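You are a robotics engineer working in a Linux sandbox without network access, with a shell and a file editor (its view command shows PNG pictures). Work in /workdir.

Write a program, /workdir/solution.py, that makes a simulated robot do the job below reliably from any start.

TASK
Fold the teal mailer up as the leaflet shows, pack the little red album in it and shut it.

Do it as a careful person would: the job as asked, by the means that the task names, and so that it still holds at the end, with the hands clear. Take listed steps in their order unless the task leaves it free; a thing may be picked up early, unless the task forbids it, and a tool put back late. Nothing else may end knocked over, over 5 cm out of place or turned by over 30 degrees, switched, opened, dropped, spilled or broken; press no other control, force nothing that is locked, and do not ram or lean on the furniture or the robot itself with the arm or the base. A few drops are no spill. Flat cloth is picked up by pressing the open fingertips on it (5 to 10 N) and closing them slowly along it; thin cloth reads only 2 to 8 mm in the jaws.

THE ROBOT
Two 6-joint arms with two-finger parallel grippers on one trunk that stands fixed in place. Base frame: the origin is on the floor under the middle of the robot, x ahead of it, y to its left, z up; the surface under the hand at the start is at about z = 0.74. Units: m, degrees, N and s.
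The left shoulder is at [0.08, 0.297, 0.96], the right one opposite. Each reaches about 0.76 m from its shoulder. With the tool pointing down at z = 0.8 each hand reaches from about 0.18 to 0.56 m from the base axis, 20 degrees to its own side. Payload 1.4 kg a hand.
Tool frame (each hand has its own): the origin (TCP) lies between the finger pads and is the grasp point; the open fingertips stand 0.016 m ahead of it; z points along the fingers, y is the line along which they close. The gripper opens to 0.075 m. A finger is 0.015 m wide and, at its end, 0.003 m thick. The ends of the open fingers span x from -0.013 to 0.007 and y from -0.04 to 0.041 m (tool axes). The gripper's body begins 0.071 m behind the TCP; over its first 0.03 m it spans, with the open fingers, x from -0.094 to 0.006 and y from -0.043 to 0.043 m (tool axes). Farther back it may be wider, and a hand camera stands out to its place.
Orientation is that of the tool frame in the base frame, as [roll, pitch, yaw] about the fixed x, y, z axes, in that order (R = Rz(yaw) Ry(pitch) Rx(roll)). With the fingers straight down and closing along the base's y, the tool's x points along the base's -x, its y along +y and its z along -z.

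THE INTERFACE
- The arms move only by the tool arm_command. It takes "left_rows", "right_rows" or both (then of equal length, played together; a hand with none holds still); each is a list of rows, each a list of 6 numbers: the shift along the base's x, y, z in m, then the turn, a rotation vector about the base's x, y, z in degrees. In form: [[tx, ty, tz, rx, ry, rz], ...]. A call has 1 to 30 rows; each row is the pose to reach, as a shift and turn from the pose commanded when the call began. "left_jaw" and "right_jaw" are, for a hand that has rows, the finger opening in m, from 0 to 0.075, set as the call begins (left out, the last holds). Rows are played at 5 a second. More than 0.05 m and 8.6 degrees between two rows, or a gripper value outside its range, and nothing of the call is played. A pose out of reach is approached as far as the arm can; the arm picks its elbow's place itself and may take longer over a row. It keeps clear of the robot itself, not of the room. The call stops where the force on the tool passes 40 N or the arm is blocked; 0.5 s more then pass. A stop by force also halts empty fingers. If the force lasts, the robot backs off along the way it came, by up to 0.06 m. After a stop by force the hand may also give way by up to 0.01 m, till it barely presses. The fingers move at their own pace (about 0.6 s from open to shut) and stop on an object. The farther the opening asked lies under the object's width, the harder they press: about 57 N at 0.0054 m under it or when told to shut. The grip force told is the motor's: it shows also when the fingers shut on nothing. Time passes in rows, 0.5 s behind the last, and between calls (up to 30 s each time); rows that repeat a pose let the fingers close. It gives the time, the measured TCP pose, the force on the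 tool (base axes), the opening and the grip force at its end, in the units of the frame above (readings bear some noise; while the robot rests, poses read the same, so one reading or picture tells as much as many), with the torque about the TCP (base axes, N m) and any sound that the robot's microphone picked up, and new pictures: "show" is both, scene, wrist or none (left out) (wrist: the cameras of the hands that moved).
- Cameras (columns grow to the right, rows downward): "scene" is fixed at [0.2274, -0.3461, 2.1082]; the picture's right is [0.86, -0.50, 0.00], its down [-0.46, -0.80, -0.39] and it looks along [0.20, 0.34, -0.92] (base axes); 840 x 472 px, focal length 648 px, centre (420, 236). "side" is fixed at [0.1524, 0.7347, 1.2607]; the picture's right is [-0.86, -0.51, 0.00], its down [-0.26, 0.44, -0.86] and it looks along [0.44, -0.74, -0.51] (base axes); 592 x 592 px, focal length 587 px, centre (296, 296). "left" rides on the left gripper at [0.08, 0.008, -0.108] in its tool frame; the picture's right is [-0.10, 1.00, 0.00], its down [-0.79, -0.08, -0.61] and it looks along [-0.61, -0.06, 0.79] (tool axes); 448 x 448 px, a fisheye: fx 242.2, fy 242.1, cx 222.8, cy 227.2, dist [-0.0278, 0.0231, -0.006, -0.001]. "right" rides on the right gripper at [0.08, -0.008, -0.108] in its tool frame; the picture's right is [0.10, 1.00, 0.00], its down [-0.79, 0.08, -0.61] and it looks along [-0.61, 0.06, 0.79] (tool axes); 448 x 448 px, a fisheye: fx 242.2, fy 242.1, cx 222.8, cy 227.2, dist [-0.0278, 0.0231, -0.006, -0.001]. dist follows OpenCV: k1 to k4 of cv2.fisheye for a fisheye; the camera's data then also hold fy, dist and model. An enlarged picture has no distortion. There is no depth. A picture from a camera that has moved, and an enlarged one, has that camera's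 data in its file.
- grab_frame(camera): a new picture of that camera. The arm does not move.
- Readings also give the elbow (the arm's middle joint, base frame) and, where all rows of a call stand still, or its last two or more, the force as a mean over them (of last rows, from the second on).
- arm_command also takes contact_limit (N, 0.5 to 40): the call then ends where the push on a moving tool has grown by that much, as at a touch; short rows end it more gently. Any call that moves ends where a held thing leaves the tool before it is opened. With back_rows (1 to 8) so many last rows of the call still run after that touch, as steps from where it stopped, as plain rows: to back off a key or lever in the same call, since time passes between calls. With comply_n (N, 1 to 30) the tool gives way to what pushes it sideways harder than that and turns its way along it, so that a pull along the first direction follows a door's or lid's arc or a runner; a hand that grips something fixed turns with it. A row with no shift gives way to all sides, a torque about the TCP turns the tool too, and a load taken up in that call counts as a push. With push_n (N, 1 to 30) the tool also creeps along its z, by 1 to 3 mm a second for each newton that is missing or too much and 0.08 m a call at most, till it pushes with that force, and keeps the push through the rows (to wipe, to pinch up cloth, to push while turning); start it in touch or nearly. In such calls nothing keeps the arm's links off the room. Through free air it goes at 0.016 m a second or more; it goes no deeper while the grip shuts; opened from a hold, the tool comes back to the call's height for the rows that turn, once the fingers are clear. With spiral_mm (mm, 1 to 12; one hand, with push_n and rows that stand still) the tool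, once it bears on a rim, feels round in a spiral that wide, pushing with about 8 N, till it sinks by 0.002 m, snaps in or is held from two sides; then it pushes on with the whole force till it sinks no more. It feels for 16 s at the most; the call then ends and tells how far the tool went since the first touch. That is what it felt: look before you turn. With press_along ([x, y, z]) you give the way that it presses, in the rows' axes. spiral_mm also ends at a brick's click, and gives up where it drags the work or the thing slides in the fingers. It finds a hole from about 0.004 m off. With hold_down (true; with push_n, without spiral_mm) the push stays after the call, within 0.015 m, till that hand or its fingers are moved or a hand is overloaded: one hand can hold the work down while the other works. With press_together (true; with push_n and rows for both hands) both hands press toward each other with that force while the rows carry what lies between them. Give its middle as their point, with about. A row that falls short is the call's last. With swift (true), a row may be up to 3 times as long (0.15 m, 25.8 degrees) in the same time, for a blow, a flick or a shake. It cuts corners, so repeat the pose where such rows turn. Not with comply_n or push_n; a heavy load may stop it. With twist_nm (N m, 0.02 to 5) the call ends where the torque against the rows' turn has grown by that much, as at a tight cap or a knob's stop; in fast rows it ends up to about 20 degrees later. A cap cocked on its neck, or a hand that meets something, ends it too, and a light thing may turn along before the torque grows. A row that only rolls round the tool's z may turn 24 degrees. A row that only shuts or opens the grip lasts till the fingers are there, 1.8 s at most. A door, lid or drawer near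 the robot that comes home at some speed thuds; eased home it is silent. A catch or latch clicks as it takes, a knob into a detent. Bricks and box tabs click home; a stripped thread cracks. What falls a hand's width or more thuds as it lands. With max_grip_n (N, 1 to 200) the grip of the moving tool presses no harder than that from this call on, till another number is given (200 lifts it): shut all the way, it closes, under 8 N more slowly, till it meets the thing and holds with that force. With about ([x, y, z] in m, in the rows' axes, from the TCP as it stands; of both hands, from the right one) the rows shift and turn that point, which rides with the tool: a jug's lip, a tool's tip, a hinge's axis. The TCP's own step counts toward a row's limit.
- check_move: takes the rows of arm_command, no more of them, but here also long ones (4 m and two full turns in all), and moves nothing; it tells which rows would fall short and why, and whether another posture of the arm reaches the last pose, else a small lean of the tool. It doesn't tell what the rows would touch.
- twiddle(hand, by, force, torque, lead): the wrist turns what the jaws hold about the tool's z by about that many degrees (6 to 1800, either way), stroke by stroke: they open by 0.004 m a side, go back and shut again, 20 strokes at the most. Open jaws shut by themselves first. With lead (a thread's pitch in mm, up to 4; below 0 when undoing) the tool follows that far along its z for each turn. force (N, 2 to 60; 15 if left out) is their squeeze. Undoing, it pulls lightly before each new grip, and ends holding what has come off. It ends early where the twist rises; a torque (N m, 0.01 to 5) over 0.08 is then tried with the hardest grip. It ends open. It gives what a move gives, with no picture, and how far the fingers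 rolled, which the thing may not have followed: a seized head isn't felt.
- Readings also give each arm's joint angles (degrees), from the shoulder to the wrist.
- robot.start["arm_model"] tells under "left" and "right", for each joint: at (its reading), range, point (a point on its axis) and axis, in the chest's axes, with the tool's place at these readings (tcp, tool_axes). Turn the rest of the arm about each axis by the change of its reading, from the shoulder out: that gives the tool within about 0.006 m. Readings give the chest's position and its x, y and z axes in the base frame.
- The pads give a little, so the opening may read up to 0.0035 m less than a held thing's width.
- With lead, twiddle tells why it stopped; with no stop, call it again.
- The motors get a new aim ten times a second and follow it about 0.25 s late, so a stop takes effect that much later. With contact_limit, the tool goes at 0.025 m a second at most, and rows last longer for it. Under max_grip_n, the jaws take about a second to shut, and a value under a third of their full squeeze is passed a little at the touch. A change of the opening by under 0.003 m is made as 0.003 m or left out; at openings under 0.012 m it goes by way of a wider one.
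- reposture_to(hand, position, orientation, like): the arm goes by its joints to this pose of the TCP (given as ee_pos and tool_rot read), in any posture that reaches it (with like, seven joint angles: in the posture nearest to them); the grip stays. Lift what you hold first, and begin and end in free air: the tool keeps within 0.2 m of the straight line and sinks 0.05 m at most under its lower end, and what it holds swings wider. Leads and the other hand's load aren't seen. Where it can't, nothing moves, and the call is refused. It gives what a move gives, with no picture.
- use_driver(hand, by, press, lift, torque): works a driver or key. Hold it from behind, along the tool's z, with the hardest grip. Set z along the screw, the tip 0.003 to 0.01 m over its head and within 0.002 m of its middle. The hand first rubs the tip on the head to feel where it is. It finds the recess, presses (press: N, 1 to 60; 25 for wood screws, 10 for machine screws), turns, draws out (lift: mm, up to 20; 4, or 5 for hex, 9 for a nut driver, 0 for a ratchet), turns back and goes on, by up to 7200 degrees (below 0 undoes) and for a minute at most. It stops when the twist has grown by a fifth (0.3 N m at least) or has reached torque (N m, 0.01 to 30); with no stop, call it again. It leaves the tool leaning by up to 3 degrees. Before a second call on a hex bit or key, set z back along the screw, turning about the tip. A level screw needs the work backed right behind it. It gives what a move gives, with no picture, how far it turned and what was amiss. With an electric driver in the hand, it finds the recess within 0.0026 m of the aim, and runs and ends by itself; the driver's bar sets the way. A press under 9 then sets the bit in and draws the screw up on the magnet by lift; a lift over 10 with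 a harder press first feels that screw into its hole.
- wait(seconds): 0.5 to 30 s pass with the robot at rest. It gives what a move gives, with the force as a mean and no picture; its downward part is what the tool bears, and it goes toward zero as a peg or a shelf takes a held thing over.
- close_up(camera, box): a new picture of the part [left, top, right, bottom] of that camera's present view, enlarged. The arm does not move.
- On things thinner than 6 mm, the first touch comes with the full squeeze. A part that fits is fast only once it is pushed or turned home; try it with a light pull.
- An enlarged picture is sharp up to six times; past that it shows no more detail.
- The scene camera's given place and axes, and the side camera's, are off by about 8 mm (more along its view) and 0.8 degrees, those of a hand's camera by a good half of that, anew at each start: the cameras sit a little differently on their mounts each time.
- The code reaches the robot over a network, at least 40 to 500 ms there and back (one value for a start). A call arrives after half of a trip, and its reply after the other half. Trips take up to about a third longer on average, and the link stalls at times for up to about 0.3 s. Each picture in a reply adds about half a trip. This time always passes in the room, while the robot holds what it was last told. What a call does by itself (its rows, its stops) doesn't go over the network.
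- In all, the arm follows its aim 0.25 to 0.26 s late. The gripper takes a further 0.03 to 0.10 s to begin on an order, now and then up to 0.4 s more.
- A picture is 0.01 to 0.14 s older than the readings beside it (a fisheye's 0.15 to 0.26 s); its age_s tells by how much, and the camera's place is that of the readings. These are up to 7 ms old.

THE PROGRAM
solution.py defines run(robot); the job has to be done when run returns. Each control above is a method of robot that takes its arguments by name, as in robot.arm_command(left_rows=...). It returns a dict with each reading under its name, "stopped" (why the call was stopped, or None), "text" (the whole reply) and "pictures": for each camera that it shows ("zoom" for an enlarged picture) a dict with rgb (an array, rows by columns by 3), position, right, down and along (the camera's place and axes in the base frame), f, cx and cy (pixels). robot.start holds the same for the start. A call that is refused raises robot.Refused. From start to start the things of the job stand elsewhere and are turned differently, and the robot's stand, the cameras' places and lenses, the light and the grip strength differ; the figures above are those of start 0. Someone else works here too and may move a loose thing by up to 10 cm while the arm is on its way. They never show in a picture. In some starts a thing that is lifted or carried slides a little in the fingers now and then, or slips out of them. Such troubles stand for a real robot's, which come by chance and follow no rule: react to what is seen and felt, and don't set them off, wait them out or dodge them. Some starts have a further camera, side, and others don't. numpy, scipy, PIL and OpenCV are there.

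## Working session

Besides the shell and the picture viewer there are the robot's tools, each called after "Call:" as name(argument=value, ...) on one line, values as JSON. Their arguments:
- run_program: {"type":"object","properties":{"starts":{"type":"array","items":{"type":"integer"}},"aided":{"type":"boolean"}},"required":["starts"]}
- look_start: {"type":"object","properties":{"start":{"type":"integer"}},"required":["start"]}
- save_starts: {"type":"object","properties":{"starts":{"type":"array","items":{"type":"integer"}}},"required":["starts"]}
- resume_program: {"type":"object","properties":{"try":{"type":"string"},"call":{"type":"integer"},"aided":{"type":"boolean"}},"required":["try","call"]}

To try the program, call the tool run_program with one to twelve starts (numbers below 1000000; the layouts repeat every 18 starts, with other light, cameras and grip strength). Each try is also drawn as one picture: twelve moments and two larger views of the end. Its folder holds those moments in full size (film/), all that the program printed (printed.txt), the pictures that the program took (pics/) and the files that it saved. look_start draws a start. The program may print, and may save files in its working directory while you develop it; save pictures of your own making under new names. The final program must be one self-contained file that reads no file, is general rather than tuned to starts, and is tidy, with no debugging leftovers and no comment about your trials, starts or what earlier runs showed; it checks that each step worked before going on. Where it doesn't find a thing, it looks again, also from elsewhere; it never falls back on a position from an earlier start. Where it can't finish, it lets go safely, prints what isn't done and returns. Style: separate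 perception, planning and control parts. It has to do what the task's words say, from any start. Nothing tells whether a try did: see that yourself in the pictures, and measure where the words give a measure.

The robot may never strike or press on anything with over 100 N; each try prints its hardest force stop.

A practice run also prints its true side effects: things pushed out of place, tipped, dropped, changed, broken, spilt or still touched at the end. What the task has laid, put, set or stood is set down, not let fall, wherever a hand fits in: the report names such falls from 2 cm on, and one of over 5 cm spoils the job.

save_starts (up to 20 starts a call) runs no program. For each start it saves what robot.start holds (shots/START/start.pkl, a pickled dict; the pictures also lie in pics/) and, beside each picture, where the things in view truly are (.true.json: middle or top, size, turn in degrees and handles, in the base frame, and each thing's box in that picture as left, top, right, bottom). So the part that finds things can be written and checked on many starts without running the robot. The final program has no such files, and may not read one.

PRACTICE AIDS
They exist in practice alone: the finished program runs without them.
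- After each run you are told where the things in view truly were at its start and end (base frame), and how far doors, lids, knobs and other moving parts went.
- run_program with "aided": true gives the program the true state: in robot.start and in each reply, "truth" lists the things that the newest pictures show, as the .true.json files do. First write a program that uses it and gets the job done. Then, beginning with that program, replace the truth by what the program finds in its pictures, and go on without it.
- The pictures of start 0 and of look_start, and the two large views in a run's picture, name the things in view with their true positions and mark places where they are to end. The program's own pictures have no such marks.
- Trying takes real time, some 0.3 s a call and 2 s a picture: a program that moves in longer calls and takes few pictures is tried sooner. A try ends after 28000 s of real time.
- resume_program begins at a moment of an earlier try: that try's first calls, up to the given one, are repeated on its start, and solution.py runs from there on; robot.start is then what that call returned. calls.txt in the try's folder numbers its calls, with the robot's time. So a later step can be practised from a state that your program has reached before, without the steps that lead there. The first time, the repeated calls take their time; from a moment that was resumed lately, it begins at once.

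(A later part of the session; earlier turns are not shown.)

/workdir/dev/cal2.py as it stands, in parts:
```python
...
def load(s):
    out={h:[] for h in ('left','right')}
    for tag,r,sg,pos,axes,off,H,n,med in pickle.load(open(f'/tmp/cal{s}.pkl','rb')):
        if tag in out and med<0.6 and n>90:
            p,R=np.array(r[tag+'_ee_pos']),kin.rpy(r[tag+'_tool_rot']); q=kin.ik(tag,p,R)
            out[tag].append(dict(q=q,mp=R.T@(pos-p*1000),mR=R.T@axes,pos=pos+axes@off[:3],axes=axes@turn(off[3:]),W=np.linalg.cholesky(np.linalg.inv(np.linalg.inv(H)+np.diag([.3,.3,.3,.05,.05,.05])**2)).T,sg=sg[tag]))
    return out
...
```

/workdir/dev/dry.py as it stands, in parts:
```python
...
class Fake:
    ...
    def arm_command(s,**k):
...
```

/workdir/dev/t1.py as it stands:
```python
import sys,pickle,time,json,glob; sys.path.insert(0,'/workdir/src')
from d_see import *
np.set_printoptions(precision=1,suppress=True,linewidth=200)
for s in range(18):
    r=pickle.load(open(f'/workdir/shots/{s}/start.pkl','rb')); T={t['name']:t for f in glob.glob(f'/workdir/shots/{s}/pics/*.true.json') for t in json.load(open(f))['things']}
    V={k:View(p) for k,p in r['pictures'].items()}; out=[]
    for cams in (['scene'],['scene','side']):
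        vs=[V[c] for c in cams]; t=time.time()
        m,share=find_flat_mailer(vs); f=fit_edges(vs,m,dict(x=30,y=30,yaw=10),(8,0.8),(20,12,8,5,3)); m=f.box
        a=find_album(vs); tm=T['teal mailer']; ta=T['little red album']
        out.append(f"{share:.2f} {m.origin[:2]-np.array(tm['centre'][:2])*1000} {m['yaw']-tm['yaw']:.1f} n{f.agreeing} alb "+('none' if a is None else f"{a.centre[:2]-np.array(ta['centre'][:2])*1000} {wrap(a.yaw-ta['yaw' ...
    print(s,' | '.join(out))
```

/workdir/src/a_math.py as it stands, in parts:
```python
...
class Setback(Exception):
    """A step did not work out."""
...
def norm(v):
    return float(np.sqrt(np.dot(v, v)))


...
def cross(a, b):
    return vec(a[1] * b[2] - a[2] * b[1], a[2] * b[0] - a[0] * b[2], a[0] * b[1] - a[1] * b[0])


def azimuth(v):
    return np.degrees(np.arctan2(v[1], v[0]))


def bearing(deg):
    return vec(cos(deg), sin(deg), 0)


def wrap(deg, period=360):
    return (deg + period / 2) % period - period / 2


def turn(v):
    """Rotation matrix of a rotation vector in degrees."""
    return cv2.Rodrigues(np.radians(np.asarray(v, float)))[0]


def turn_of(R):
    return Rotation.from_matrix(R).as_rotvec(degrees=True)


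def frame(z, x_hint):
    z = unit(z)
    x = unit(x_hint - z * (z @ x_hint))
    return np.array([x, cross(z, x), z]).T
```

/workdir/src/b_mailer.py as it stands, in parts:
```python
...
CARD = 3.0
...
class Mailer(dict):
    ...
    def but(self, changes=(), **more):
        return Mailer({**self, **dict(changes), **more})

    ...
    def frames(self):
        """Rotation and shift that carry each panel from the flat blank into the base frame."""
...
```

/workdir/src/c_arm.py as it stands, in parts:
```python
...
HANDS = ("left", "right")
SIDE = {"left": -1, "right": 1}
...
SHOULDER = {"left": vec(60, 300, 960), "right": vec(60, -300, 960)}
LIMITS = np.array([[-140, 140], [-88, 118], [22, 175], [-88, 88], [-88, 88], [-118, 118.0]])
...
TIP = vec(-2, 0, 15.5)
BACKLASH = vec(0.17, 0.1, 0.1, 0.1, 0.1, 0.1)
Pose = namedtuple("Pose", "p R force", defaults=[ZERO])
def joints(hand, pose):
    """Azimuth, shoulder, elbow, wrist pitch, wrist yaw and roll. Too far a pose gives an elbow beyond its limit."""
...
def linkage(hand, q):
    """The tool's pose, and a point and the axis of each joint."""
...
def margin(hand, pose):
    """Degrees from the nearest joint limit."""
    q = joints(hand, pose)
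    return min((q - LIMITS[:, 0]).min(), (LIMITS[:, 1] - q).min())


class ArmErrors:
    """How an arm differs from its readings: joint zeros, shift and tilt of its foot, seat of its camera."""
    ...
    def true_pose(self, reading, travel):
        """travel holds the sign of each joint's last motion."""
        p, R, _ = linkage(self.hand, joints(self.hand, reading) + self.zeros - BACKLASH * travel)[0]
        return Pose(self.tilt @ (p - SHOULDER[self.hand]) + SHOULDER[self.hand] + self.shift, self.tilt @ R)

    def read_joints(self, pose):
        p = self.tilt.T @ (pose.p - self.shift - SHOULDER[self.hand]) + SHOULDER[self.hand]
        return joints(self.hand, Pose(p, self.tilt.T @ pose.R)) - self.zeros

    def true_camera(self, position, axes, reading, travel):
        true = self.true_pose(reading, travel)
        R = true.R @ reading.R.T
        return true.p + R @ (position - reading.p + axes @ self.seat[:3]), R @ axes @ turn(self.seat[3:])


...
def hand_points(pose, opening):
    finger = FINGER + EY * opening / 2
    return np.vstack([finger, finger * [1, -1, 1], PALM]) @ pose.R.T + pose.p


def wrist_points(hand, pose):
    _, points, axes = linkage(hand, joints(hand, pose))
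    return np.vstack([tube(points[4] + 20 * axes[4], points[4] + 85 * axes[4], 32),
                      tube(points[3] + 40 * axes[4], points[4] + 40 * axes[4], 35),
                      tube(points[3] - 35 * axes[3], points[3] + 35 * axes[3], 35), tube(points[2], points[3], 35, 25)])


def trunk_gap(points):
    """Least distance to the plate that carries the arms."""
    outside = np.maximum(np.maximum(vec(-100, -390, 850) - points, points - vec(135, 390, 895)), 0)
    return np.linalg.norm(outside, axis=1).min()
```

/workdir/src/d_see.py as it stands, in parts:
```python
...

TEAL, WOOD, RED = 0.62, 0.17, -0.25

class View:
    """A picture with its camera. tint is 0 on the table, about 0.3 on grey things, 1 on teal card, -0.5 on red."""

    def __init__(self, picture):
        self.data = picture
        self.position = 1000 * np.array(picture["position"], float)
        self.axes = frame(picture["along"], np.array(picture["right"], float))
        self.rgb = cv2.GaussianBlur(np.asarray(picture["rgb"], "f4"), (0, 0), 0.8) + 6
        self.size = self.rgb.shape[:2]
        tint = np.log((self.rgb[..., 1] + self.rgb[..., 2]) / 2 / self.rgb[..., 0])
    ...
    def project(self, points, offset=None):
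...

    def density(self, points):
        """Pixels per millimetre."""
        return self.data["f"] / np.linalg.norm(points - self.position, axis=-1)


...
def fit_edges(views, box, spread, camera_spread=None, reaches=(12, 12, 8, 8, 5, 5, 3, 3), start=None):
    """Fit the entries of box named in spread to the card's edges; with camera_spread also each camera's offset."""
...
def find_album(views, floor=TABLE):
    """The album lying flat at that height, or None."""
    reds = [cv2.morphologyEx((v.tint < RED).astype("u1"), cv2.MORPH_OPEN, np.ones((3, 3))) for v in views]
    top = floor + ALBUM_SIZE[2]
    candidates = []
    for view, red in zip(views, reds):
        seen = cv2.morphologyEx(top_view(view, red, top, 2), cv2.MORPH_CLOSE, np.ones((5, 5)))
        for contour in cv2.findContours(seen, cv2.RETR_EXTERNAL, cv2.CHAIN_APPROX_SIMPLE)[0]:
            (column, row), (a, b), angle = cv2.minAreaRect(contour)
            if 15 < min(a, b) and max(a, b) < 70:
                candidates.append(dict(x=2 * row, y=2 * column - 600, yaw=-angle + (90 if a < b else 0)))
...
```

View /tmp/a.png

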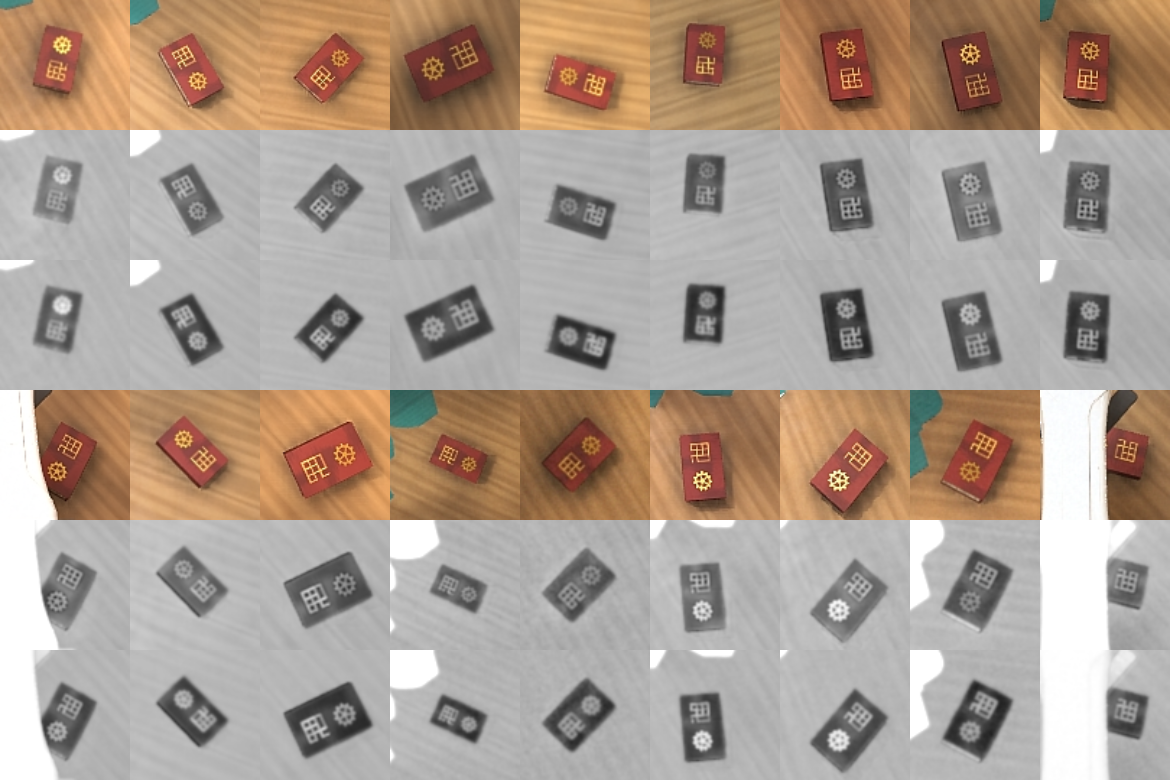

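```bash
cd /workdir/src; python - <<'E'
s=open('d_see.py').read()
s=s.replace("TEAL, WOOD, RED = 0.62, 0.17, -0.25","TEAL, WOOD = 0.62, 0.17")
s=s.replace("about 0.3 on grey things, 1 on teal card, -0.5 on red.","about 0.3 on grey things and 1 on teal card.")
s=s.replace('''    def density(self, points):''','''    def red(self):
        r, g, b = self.rgb.transpose(2, 0, 1)
        return cv2.morphologyEx(((g - b < 0.3 * (r - b)) & (self.tint < 0)).astype("u1"), cv2.MORPH_OPEN, np.ones((2, 2)))

    def density(self, points):''')
s=s.replace('''[cv2.morphologyEx((v.tint < RED).astype("u1"), cv2.MORPH_OPEN, np.ones((3, 3))) for v in views]''','[view.red() for view in views]')
s+='''

Sighting = namedtuple("Sighting", "reading travel nominal position axes weight")


def sight_camera(view, box):
    """Where the camera truly is, judged by the flat mailer, with the weight of that finding; None if it is not seen."""
    fit = fit_edges([view], box, {}, (12, 4), (35, 35, 25, 25, 15, 15, 8, 8, 5, 3, 3))
    if fit.agreeing < 90:
        return None
    view.move(fit.offsets[0])
    covariance = np.linalg.inv(fit.information) + np.diag(np.repeat([0.4, 0.07], 3) ** 2)
    return view.position, view.axes, np.linalg.cholesky(np.linalg.inv(covariance)).T


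def solve_arm_errors(sightings, box):
    """Errors of both arms, and the mailer's place, that explain the sightings of each hand's camera."""
    def placed(x):
        return box.but(x=box["x"] + x[0], y=box["y"] + x[1], yaw=box["yaw"] + x[2])

    def errors(x):
        return {hand: ArmErrors(hand, ArmErrors.USUAL + values) for hand, values in zip(HANDS, np.split(x[3:], 2))}

    def misfit(x):
        moved, rows = placed(x), []
        R = box.axes @ moved.axes.T
        for hand, arm in errors(x).items():
            for s in sightings[hand]:
                position, axes = arm.true_camera(*s.nominal, s.reading, s.travel)
                shift = R @ (position - moved.origin) + box.origin - s.position
                rows.append(s.weight @ np.r_[shift @ s.axes, turn_of(s.axes.T @ R @ axes)])
        return np.r_[np.concatenate(rows), x / np.r_[20, 20, 3, ArmErrors.SPREAD, ArmErrors.SPREAD]]

    solution = least_squares(misfit, np.zeros(37), loss="soft_l1", f_scale=2.0, max_nfev=12, ftol=1e-3)
    return errors(solution.x), placed(solution.x), float(np.median(np.abs(solution.fun)))
'''
open('d_see.py','w').write(s)
E
cat > e_plan.py <<'E'
from d_see import *


def tool(lean, toward, x_heading):
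    """Fingers down, then leaned so that they point toward one azimuth; the tool's x began along the other."""
    return turn(cross(bearing(toward), EZ) * lean) @ frame(-EZ, bearing(x_heading))


def hand_tool(hand, lean, toward, x_heading):
    """As tool for the right hand, mirrored for the left."""
    return tool(lean, toward, x_heading) if hand == "right" else tool(lean, 180 - toward, 180 - x_heading)


def pad(opening):
    """The end of the finger on the tool's y side; a negative opening gives the other one."""
    return vec(-2, opening / 2, 16)


def at(box, point, R, tip=TIP, force=ZERO):
    """The pose with its tip at a point; point, orientation and force are in the mailer's frame."""
    R = box.axes @ R
    return Pose(box.origin + box.axes @ np.asarray(point, float) - R @ tip, R, box.axes @ np.asarray(force, float))


def reach_out(hand, point, lean, force=ZERO):
    """Fingertips at a point of the base frame, leaning away from the hand's shoulder."""
    out = azimuth(point - SHOULDER[hand])
    R = tool(lean, out, out + 180)
    return Pose(point - R @ TIP, R, np.asarray(force, float))


def drawn_back(pose, distance):
    return Pose(pose.p - pose.R[:, 2] * distance, pose.R)


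def shifted(pose, shift):
    return Pose(pose.p + shift, pose.R, pose.force)


def rest_pose(hand):
    return reach_out(hand, vec(260, -400 * SIDE[hand], 905), 0)


class Pinch(namedtuple("Pinch", "panel x y heading flip")):
    """A grip on a panel: place of the TCP and heading of the fingers in the flat blank; flip is the side of the tool's y."""

    def pose(self, box, force=ZERO):
        R, t = box.frames()[self.panel]
        z, y = bearing(self.heading), self.flip * EZ
        return Pose(R @ vec(self.x, self.y, CARD / 2) + t, R @ np.array([cross(y, z), y, z]).T, box.axes @ np.asarray(force, float))

    def as_held(self, box, pose):
        R, t = box.frames()[self.panel]
        x, y, _ = (pose.p - t) @ R
        return self._replace(x=x, y=y, heading=self.heading + wrap(azimuth(pose.R[:, 2] @ R) - self.heading))


def plan_way(hand, start, goal, opening, things, other_hand, room=25.0):
    """Poses that lead through free air from start to goal, and what is left of the cost of coming near anything."""
    trees = cKDTree(things), cKDTree(other_hand)
    q0, q1, rotation = joints(hand, start), joints(hand, goal), turn_of(goal.R @ start.R.T)
    tips = start.p + start.R @ TIP, goal.p + goal.R @ TIP

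    def way(x, by_joints):
        for t in np.linspace(0, 1, 13)[1:]:
            s = np.clip((t - x[6]) / (1 - x[6] - x[7]), 0, 1)
            R = linkage(hand, q0 + (q1 - q0) * s)[0].R if by_joints and t < 1 else turn(rotation * s) @ start.R
            detour = [np.interp(t, [0, 0.25, 0.75, 1], [0, a, b, 0]) for a, b in zip(x[:3], x[3:6])]
            yield Pose(tips[0] * (1 - t) + tips[1] * t + detour - R @ TIP, R)

    def gaps(pose):
        points = hand_points(pose, opening)
        body = np.vstack([points, wrist_points(hand, pose)])
        return vec(trees[0].query(body, distance_upper_bound=room)[0].min(),
                   trees[1].query(body, distance_upper_bound=room + 15)[0].min() - 15,
                   points[:, 2].min() - TABLE + 5, trunk_gap(points), 4 * margin(hand, pose))

    def cost(x, by_joints, bound):
        total, q = (norm(x[:3]) + norm(x[3:6])) / 330, q0
        for pose in list(way(x, by_joints))[:-1]:
            before, q = q, joints(hand, pose)
            total += max(0, np.abs(q - before).max() - 25) / 5 + 10 * np.sum(np.maximum(0, 1 - gaps(pose) / room) ** 2)
            if total > bound:
                break
        return total

    best = (1e9, None, None)
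    for by_joints in (False, True):
        for up in (0, 50, 100):
            x = vec(0, 0, up, 0, 0, up, 0.1, 0.1)
            best = min(best, (cost(x, by_joints, best[0]), x, by_joints), key=lambda entry: entry[0])
    random = np.random.default_rng(0)
    for _ in range(150):
        if best[0] < 0.8:
            break
        x = best[1] + random.normal(size=8) * np.repeat([30, 0.1], [6, 2]) * (random.random(8) < 0.5)
        x[6:] = np.clip(x[6:], 0, 0.4)
        by_joints = best[2] ^ (random.random() < 0.15)
        best = min(best, (cost(x, by_joints, best[0]), x, by_joints), key=lambda entry: entry[0])
    return list(way(*best[1:])), best[0]
E
cat > f_control.py <<'E'
from e_plan import *

FRICTION = vec(0.2, 1.25, 0.8, 0.6, 0.7, 0.55)
STIFFNESS = vec(80, 80, 80, 10, 10, 10) * 1000 * np.pi / 180


class Arm:
    """What is known of one arm. aim is the true pose that is wanted; command is what the motors were told for it."""

    def __init__(self, hand, reply):
        self.hand, self.errors = hand, ArmErrors(hand, ArmErrors.USUAL)
        self.travel, self.trim, self.contact = np.zeros(6), np.zeros(6), TIP
        self.read(reply)
        self.jaw = self.opening
        self.forget_command()

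    def read(self, reply):
        R = Rotation.from_euler("xyz", reply[f"{self.hand}_tool_rot"], degrees=True).as_matrix()
        self.reading = Pose(1000 * np.array(reply[f"{self.hand}_ee_pos"], float), R)
        self.opening = 1000 * reply[f"{self.hand}_grip_width"]

    @property
    def pose(self):
        return self.errors.true_pose(self.reading, self.travel)

    def forget_command(self):
        self.command, self.aim, self.trim = self.reading, self.pose, np.zeros(6)

    def joint_error(self):
        return self.errors.read_joints(self.pose) - self.errors.read_joints(self.aim)

    def commands(self, aims):
        """Lead each aim by the joints' friction, and by their give under the force that is to be exerted."""
        before, last, commands = self.errors.read_joints(self.aim), self.command, []
        for aim in aims:
            q = self.errors.read_joints(aim)
            self.travel = np.where(np.abs(q - before) > 0.02, np.sign(q - before), self.travel)
            _, points, axes = linkage(self.hand, q)
            give = np.cross(axes, aim.p + aim.R @ self.contact - points) @ aim.force / STIFFNESS
            led = q + (FRICTION + BACKLASH) * self.travel + give + self.trim
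            p, R, _ = linkage(self.hand, np.clip(led, LIMITS[:, 0] - [0, 0, 4, 0, 0, 0], LIMITS[:, 1]))[0]
            shift, rotation = p - last.p, turn_of(R @ last.R.T)
            last = Pose(last.p + shift * min(1, 48 / (norm(shift) + 1e-9)), turn(rotation * min(1, 8.4 / (norm(rotation) + 1e-9))) @ last.R)
            commands.append(last)
            before = q
        return commands


class Hands:
    """Moves both arms through true poses."""

    def __init__(self, robot):
        self.robot, self.heard = robot, ""
        self.arms = {hand: Arm(hand, robot.start) for hand in HANDS}

    def __getitem__(self, hand):
        return self.arms[hand]

    def take(self, reply):
        for arm in self.arms.values():
            arm.read(reply)
        self.heard += str(reply.get("heard") or "")
        return reply

    def wait(self, seconds):
        self.take(self.robot.wait(seconds=seconds))

    def move(self, ways, jaws=(), step=25, swing=6, rows=1, hold=2, **options):
        """ways gives a pose or a list of poses for each hand; each leg takes at least so many rows."""
        jaws = dict(jaws)
        ways = {**{hand: self[hand].aim for hand in jaws}, **ways}
        ways = {hand: [self[hand].aim] + ([way] if isinstance(way, Pose) else list(way)) for hand, way in ways.items()}
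        aims = {hand: [] for hand in ways}
        for i in range(1, max(map(len, ways.values()))):
            legs = {hand: (way[min(i - 1, len(way) - 1)], way[min(i, len(way) - 1)]) for hand, way in ways.items()}
            n = int(np.ceil(max(max(norm(b.p - a.p) / step, norm(turn_of(b.R @ a.R.T)) / swing, norm(b.force - a.force) / 3, rows)
                                for a, b in legs.values()) - 1e-6))
            for hand, (a, b) in legs.items():
                rotation = turn_of(b.R @ a.R.T)
                aims[hand] += [Pose(a.p + (b.p - a.p) * t, turn(rotation * t) @ a.R, a.force + (b.force - a.force) * t)
                               for t in np.arange(1, n + 1) / n]
        aims = {hand: way + way[-1:] * hold for hand, way in aims.items()}
        for first in range(0, max(map(len, aims.values())), 30):
            self.play({hand: way[first:first + 30] for hand, way in aims.items()}, jaws, options)

    def play(self, aims, jaws, options):
        arguments = dict(options)
        for hand, way in aims.items():
            arm = self[hand]
            commands = arm.commands(way)
            arguments[f"{hand}_rows"] = [np.r_[(c.p - arm.command.p) / 1000, turn_of(c.R @ arm.command.R.T)].tolist() for c in commands]
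            arm.command, arm.aim = commands[-1], way[-1]
            if hand in jaws:
                arm.jaw = jaws[hand]
                arguments[f"{hand}_jaw"] = jaws[hand] / 1000
        reply = self.take(self.robot.arm_command(**arguments))
        if reply["stopped"]:
            for arm in self.arms.values():
                arm.forget_command()
            raise Setback(f"a move was stopped: {reply['stopped']}")
        for hand in aims:
            if f"{hand} hand out of reach" in reply["text"]:
                self.anchor(hand)

    def anchor(self, hand):
        """After a move that fell short, make the commanded pose the present one."""
        arm = self[hand]
        try:
            angles = Rotation.from_matrix(arm.reading.R).as_euler("xyz", degrees=True)
            self.take(self.robot.reposture_to(hand=hand, position=(arm.reading.p / 1000).tolist(), orientation=angles.tolist()))
        except self.robot.Refused:
            pass
        arm.forget_command()

    def go(self, hand, way, jaw=None, **options):
        self.move({hand: way}, {} if jaw is None else {hand: jaw}, **options)

    def grip(self, jaws, **options):
        self.move({}, jaws, hold=4, **options)

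    def settle(self, *hands, tolerance=2.0):
        """Take out what is left of the error, in free air."""
        for _ in range(3):
            off = [self[h] for h in hands if norm(self[h].pose.p - self[h].aim.p) > tolerance
                   or norm(turn_of(self[h].pose.R @ self[h].aim.R.T)) > 1.5]
            if not off:
                return
            for arm in off:
                error = arm.joint_error()
                large = np.abs(error) > 0.15
                arm.travel = np.where(large, -np.sign(error), arm.travel)
                arm.trim = np.clip(arm.trim - 0.7 * error * large, -1.5, 1.5)
            self.move({arm.hand: arm.aim for arm in off})


class Eyes:
    """Takes pictures and corrects their cameras' places."""

    def __init__(self, robot, hands):
        self.robot, self.hands = robot, hands
        self.fixed = {name: View(picture) for name, picture in robot.start["pictures"].items() if name in ("scene", "side")}
        self.offsets = {name: np.zeros(6) for name in self.fixed}

    def snap(self, camera):
        return View(self.robot.grab_frame(camera=camera)["pictures"][camera])

    def wrist(self, hand):
        view, arm = self.snap(hand), self.hands[hand]
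        view.position, view.axes = arm.errors.true_camera(view.position, view.axes, arm.reading, arm.travel)
        return view

    def enlarged(self, camera, points):
        """A fixed camera's picture of the part of its view that holds the points, or of all of it."""
        whole = self.fixed[camera]
        pixels, edge = whole.project(points), 45 * whole.density(points.mean(0))
        box = np.clip([pixels.min(0) - edge, pixels.max(0) + edge], 0, whole.size[::-1]).astype(int)
        if (box[1] - box[0]).min() < 30:
            view = self.snap(camera)
        else:
            view = View(self.robot.close_up(camera=camera, box=box.ravel().tolist())["pictures"]["zoom"])
        view.position, view.axes = whole.position, view.axes
        offset = self.offsets[camera]
        view.position, view.axes = whole.position + whole.axes @ offset[:3], whole.axes @ turn(offset[3:]) @ whole.axes.T @ view.axes
        return view

    def views(self, points, hands=HANDS):
        return [self.enlarged(camera, points) for camera in self.fixed] + [self.wrist(hand) for hand in hands]
E
python ../dev/t1.py | cut -d'|' -f2 | cut -c1-70; cat ../runs/048_start14/pics/209_zoom.json | head -c 700; python -c "
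import pickle; r=pickle.load(open('/workdir/shots/14/start.pkl','rb')); print({k:v for k,v in r['pictures']['scene'].items() if k!='rgb'})"
```

```text
 0.84 [-0.9  7.8] -0.0 n644 alb [-5.9 10.1] 1 0.5s
 0.93 [-4.   7.2] -0.5 n596 alb [-5.3 -4.1] -0 0.5s
 0.94 [-2.9 -5.5] 0.4 n549 alb [ 1.1 -7.6] 1 0.5s
 0.91 [2.5 2.4] -0.5 n589 alb [-3.9  4.6] 0 0.5s
 0.90 [-6.  -1.2] -1.0 n512 alb [-22.  -14.5] 1 0.5s
 0.88 [0.9 2.6] -0.4 n584 alb [ 6.2 20.8] 0 0.5s
 0.94 [-1.1  0.2] -0.6 n687 alb [ 0.4 -0.8] -3 0.5s
 0.91 [-4.8  1.3] -0.1 n653 alb [-7.9 -3.9] 0 0.5s
 0.87 [-7.3  4.5] -0.0 n681 alb [-23.6  -3. ] 3 0.5s
 0.91 [-7.3  7.5] -0.2 n598 alb [-5.5 -5.8] -1 0.5s
 0.90 [-8.4  3.6] -0.5 n459 alb [-3.6  5.3] -1 0.5s
 0.90 [ 2.2 -4.5] 0.6 n641 alb [ 0.  -5.2] 1 0.5s
 0.95 [1.5 1.6] -0.1 n592 alb [ 2.4 -9. ] -2 0.5s
 0.89 [-3.4  6.9] 0.3 n600 alb [-6.9  5.3] -0 0.5s
 0.85 [-0.7 -4.5] -0.7 n663 alb [-12.8 -20.3] -1 0.5s
 0.81 [ -0.6 -11.4] 0.6 n441 alb [  8.4 -15.5] 3 0.5s
 0.91 [-0.7 -2.1] -0.6 n664 alb [-3.9 -7.9] -2 0.5s
 0.92 [-5.4 -1.7] -0.1 n555 alb [  1.4 -13.1] 57 0.5s
{"position": [0.584, -0.2706, 1.8251], "right": [0.9808, 0.1948, 0.0], "down": [0.1867, -0.9396, -0.2868], "along": [-0.0559, 0.2813, -0.958], "f": 1308.6, "cx": 595.4, "cy": 272.6, "age_s": 0.038}{'position': array([ 0.584 , -0.2706,  1.8251]), 'right': array([0.9808, 0.1948, 0.    ]), 'down': array([ 0.1867, -0.9396, -0.2868]), 'along': array([-0.0559,  0.2813, -0.958 ]), 'f': 518.4, 'cx': 420.0, 'cy': 236.0, 'age_s': 0.075}
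```

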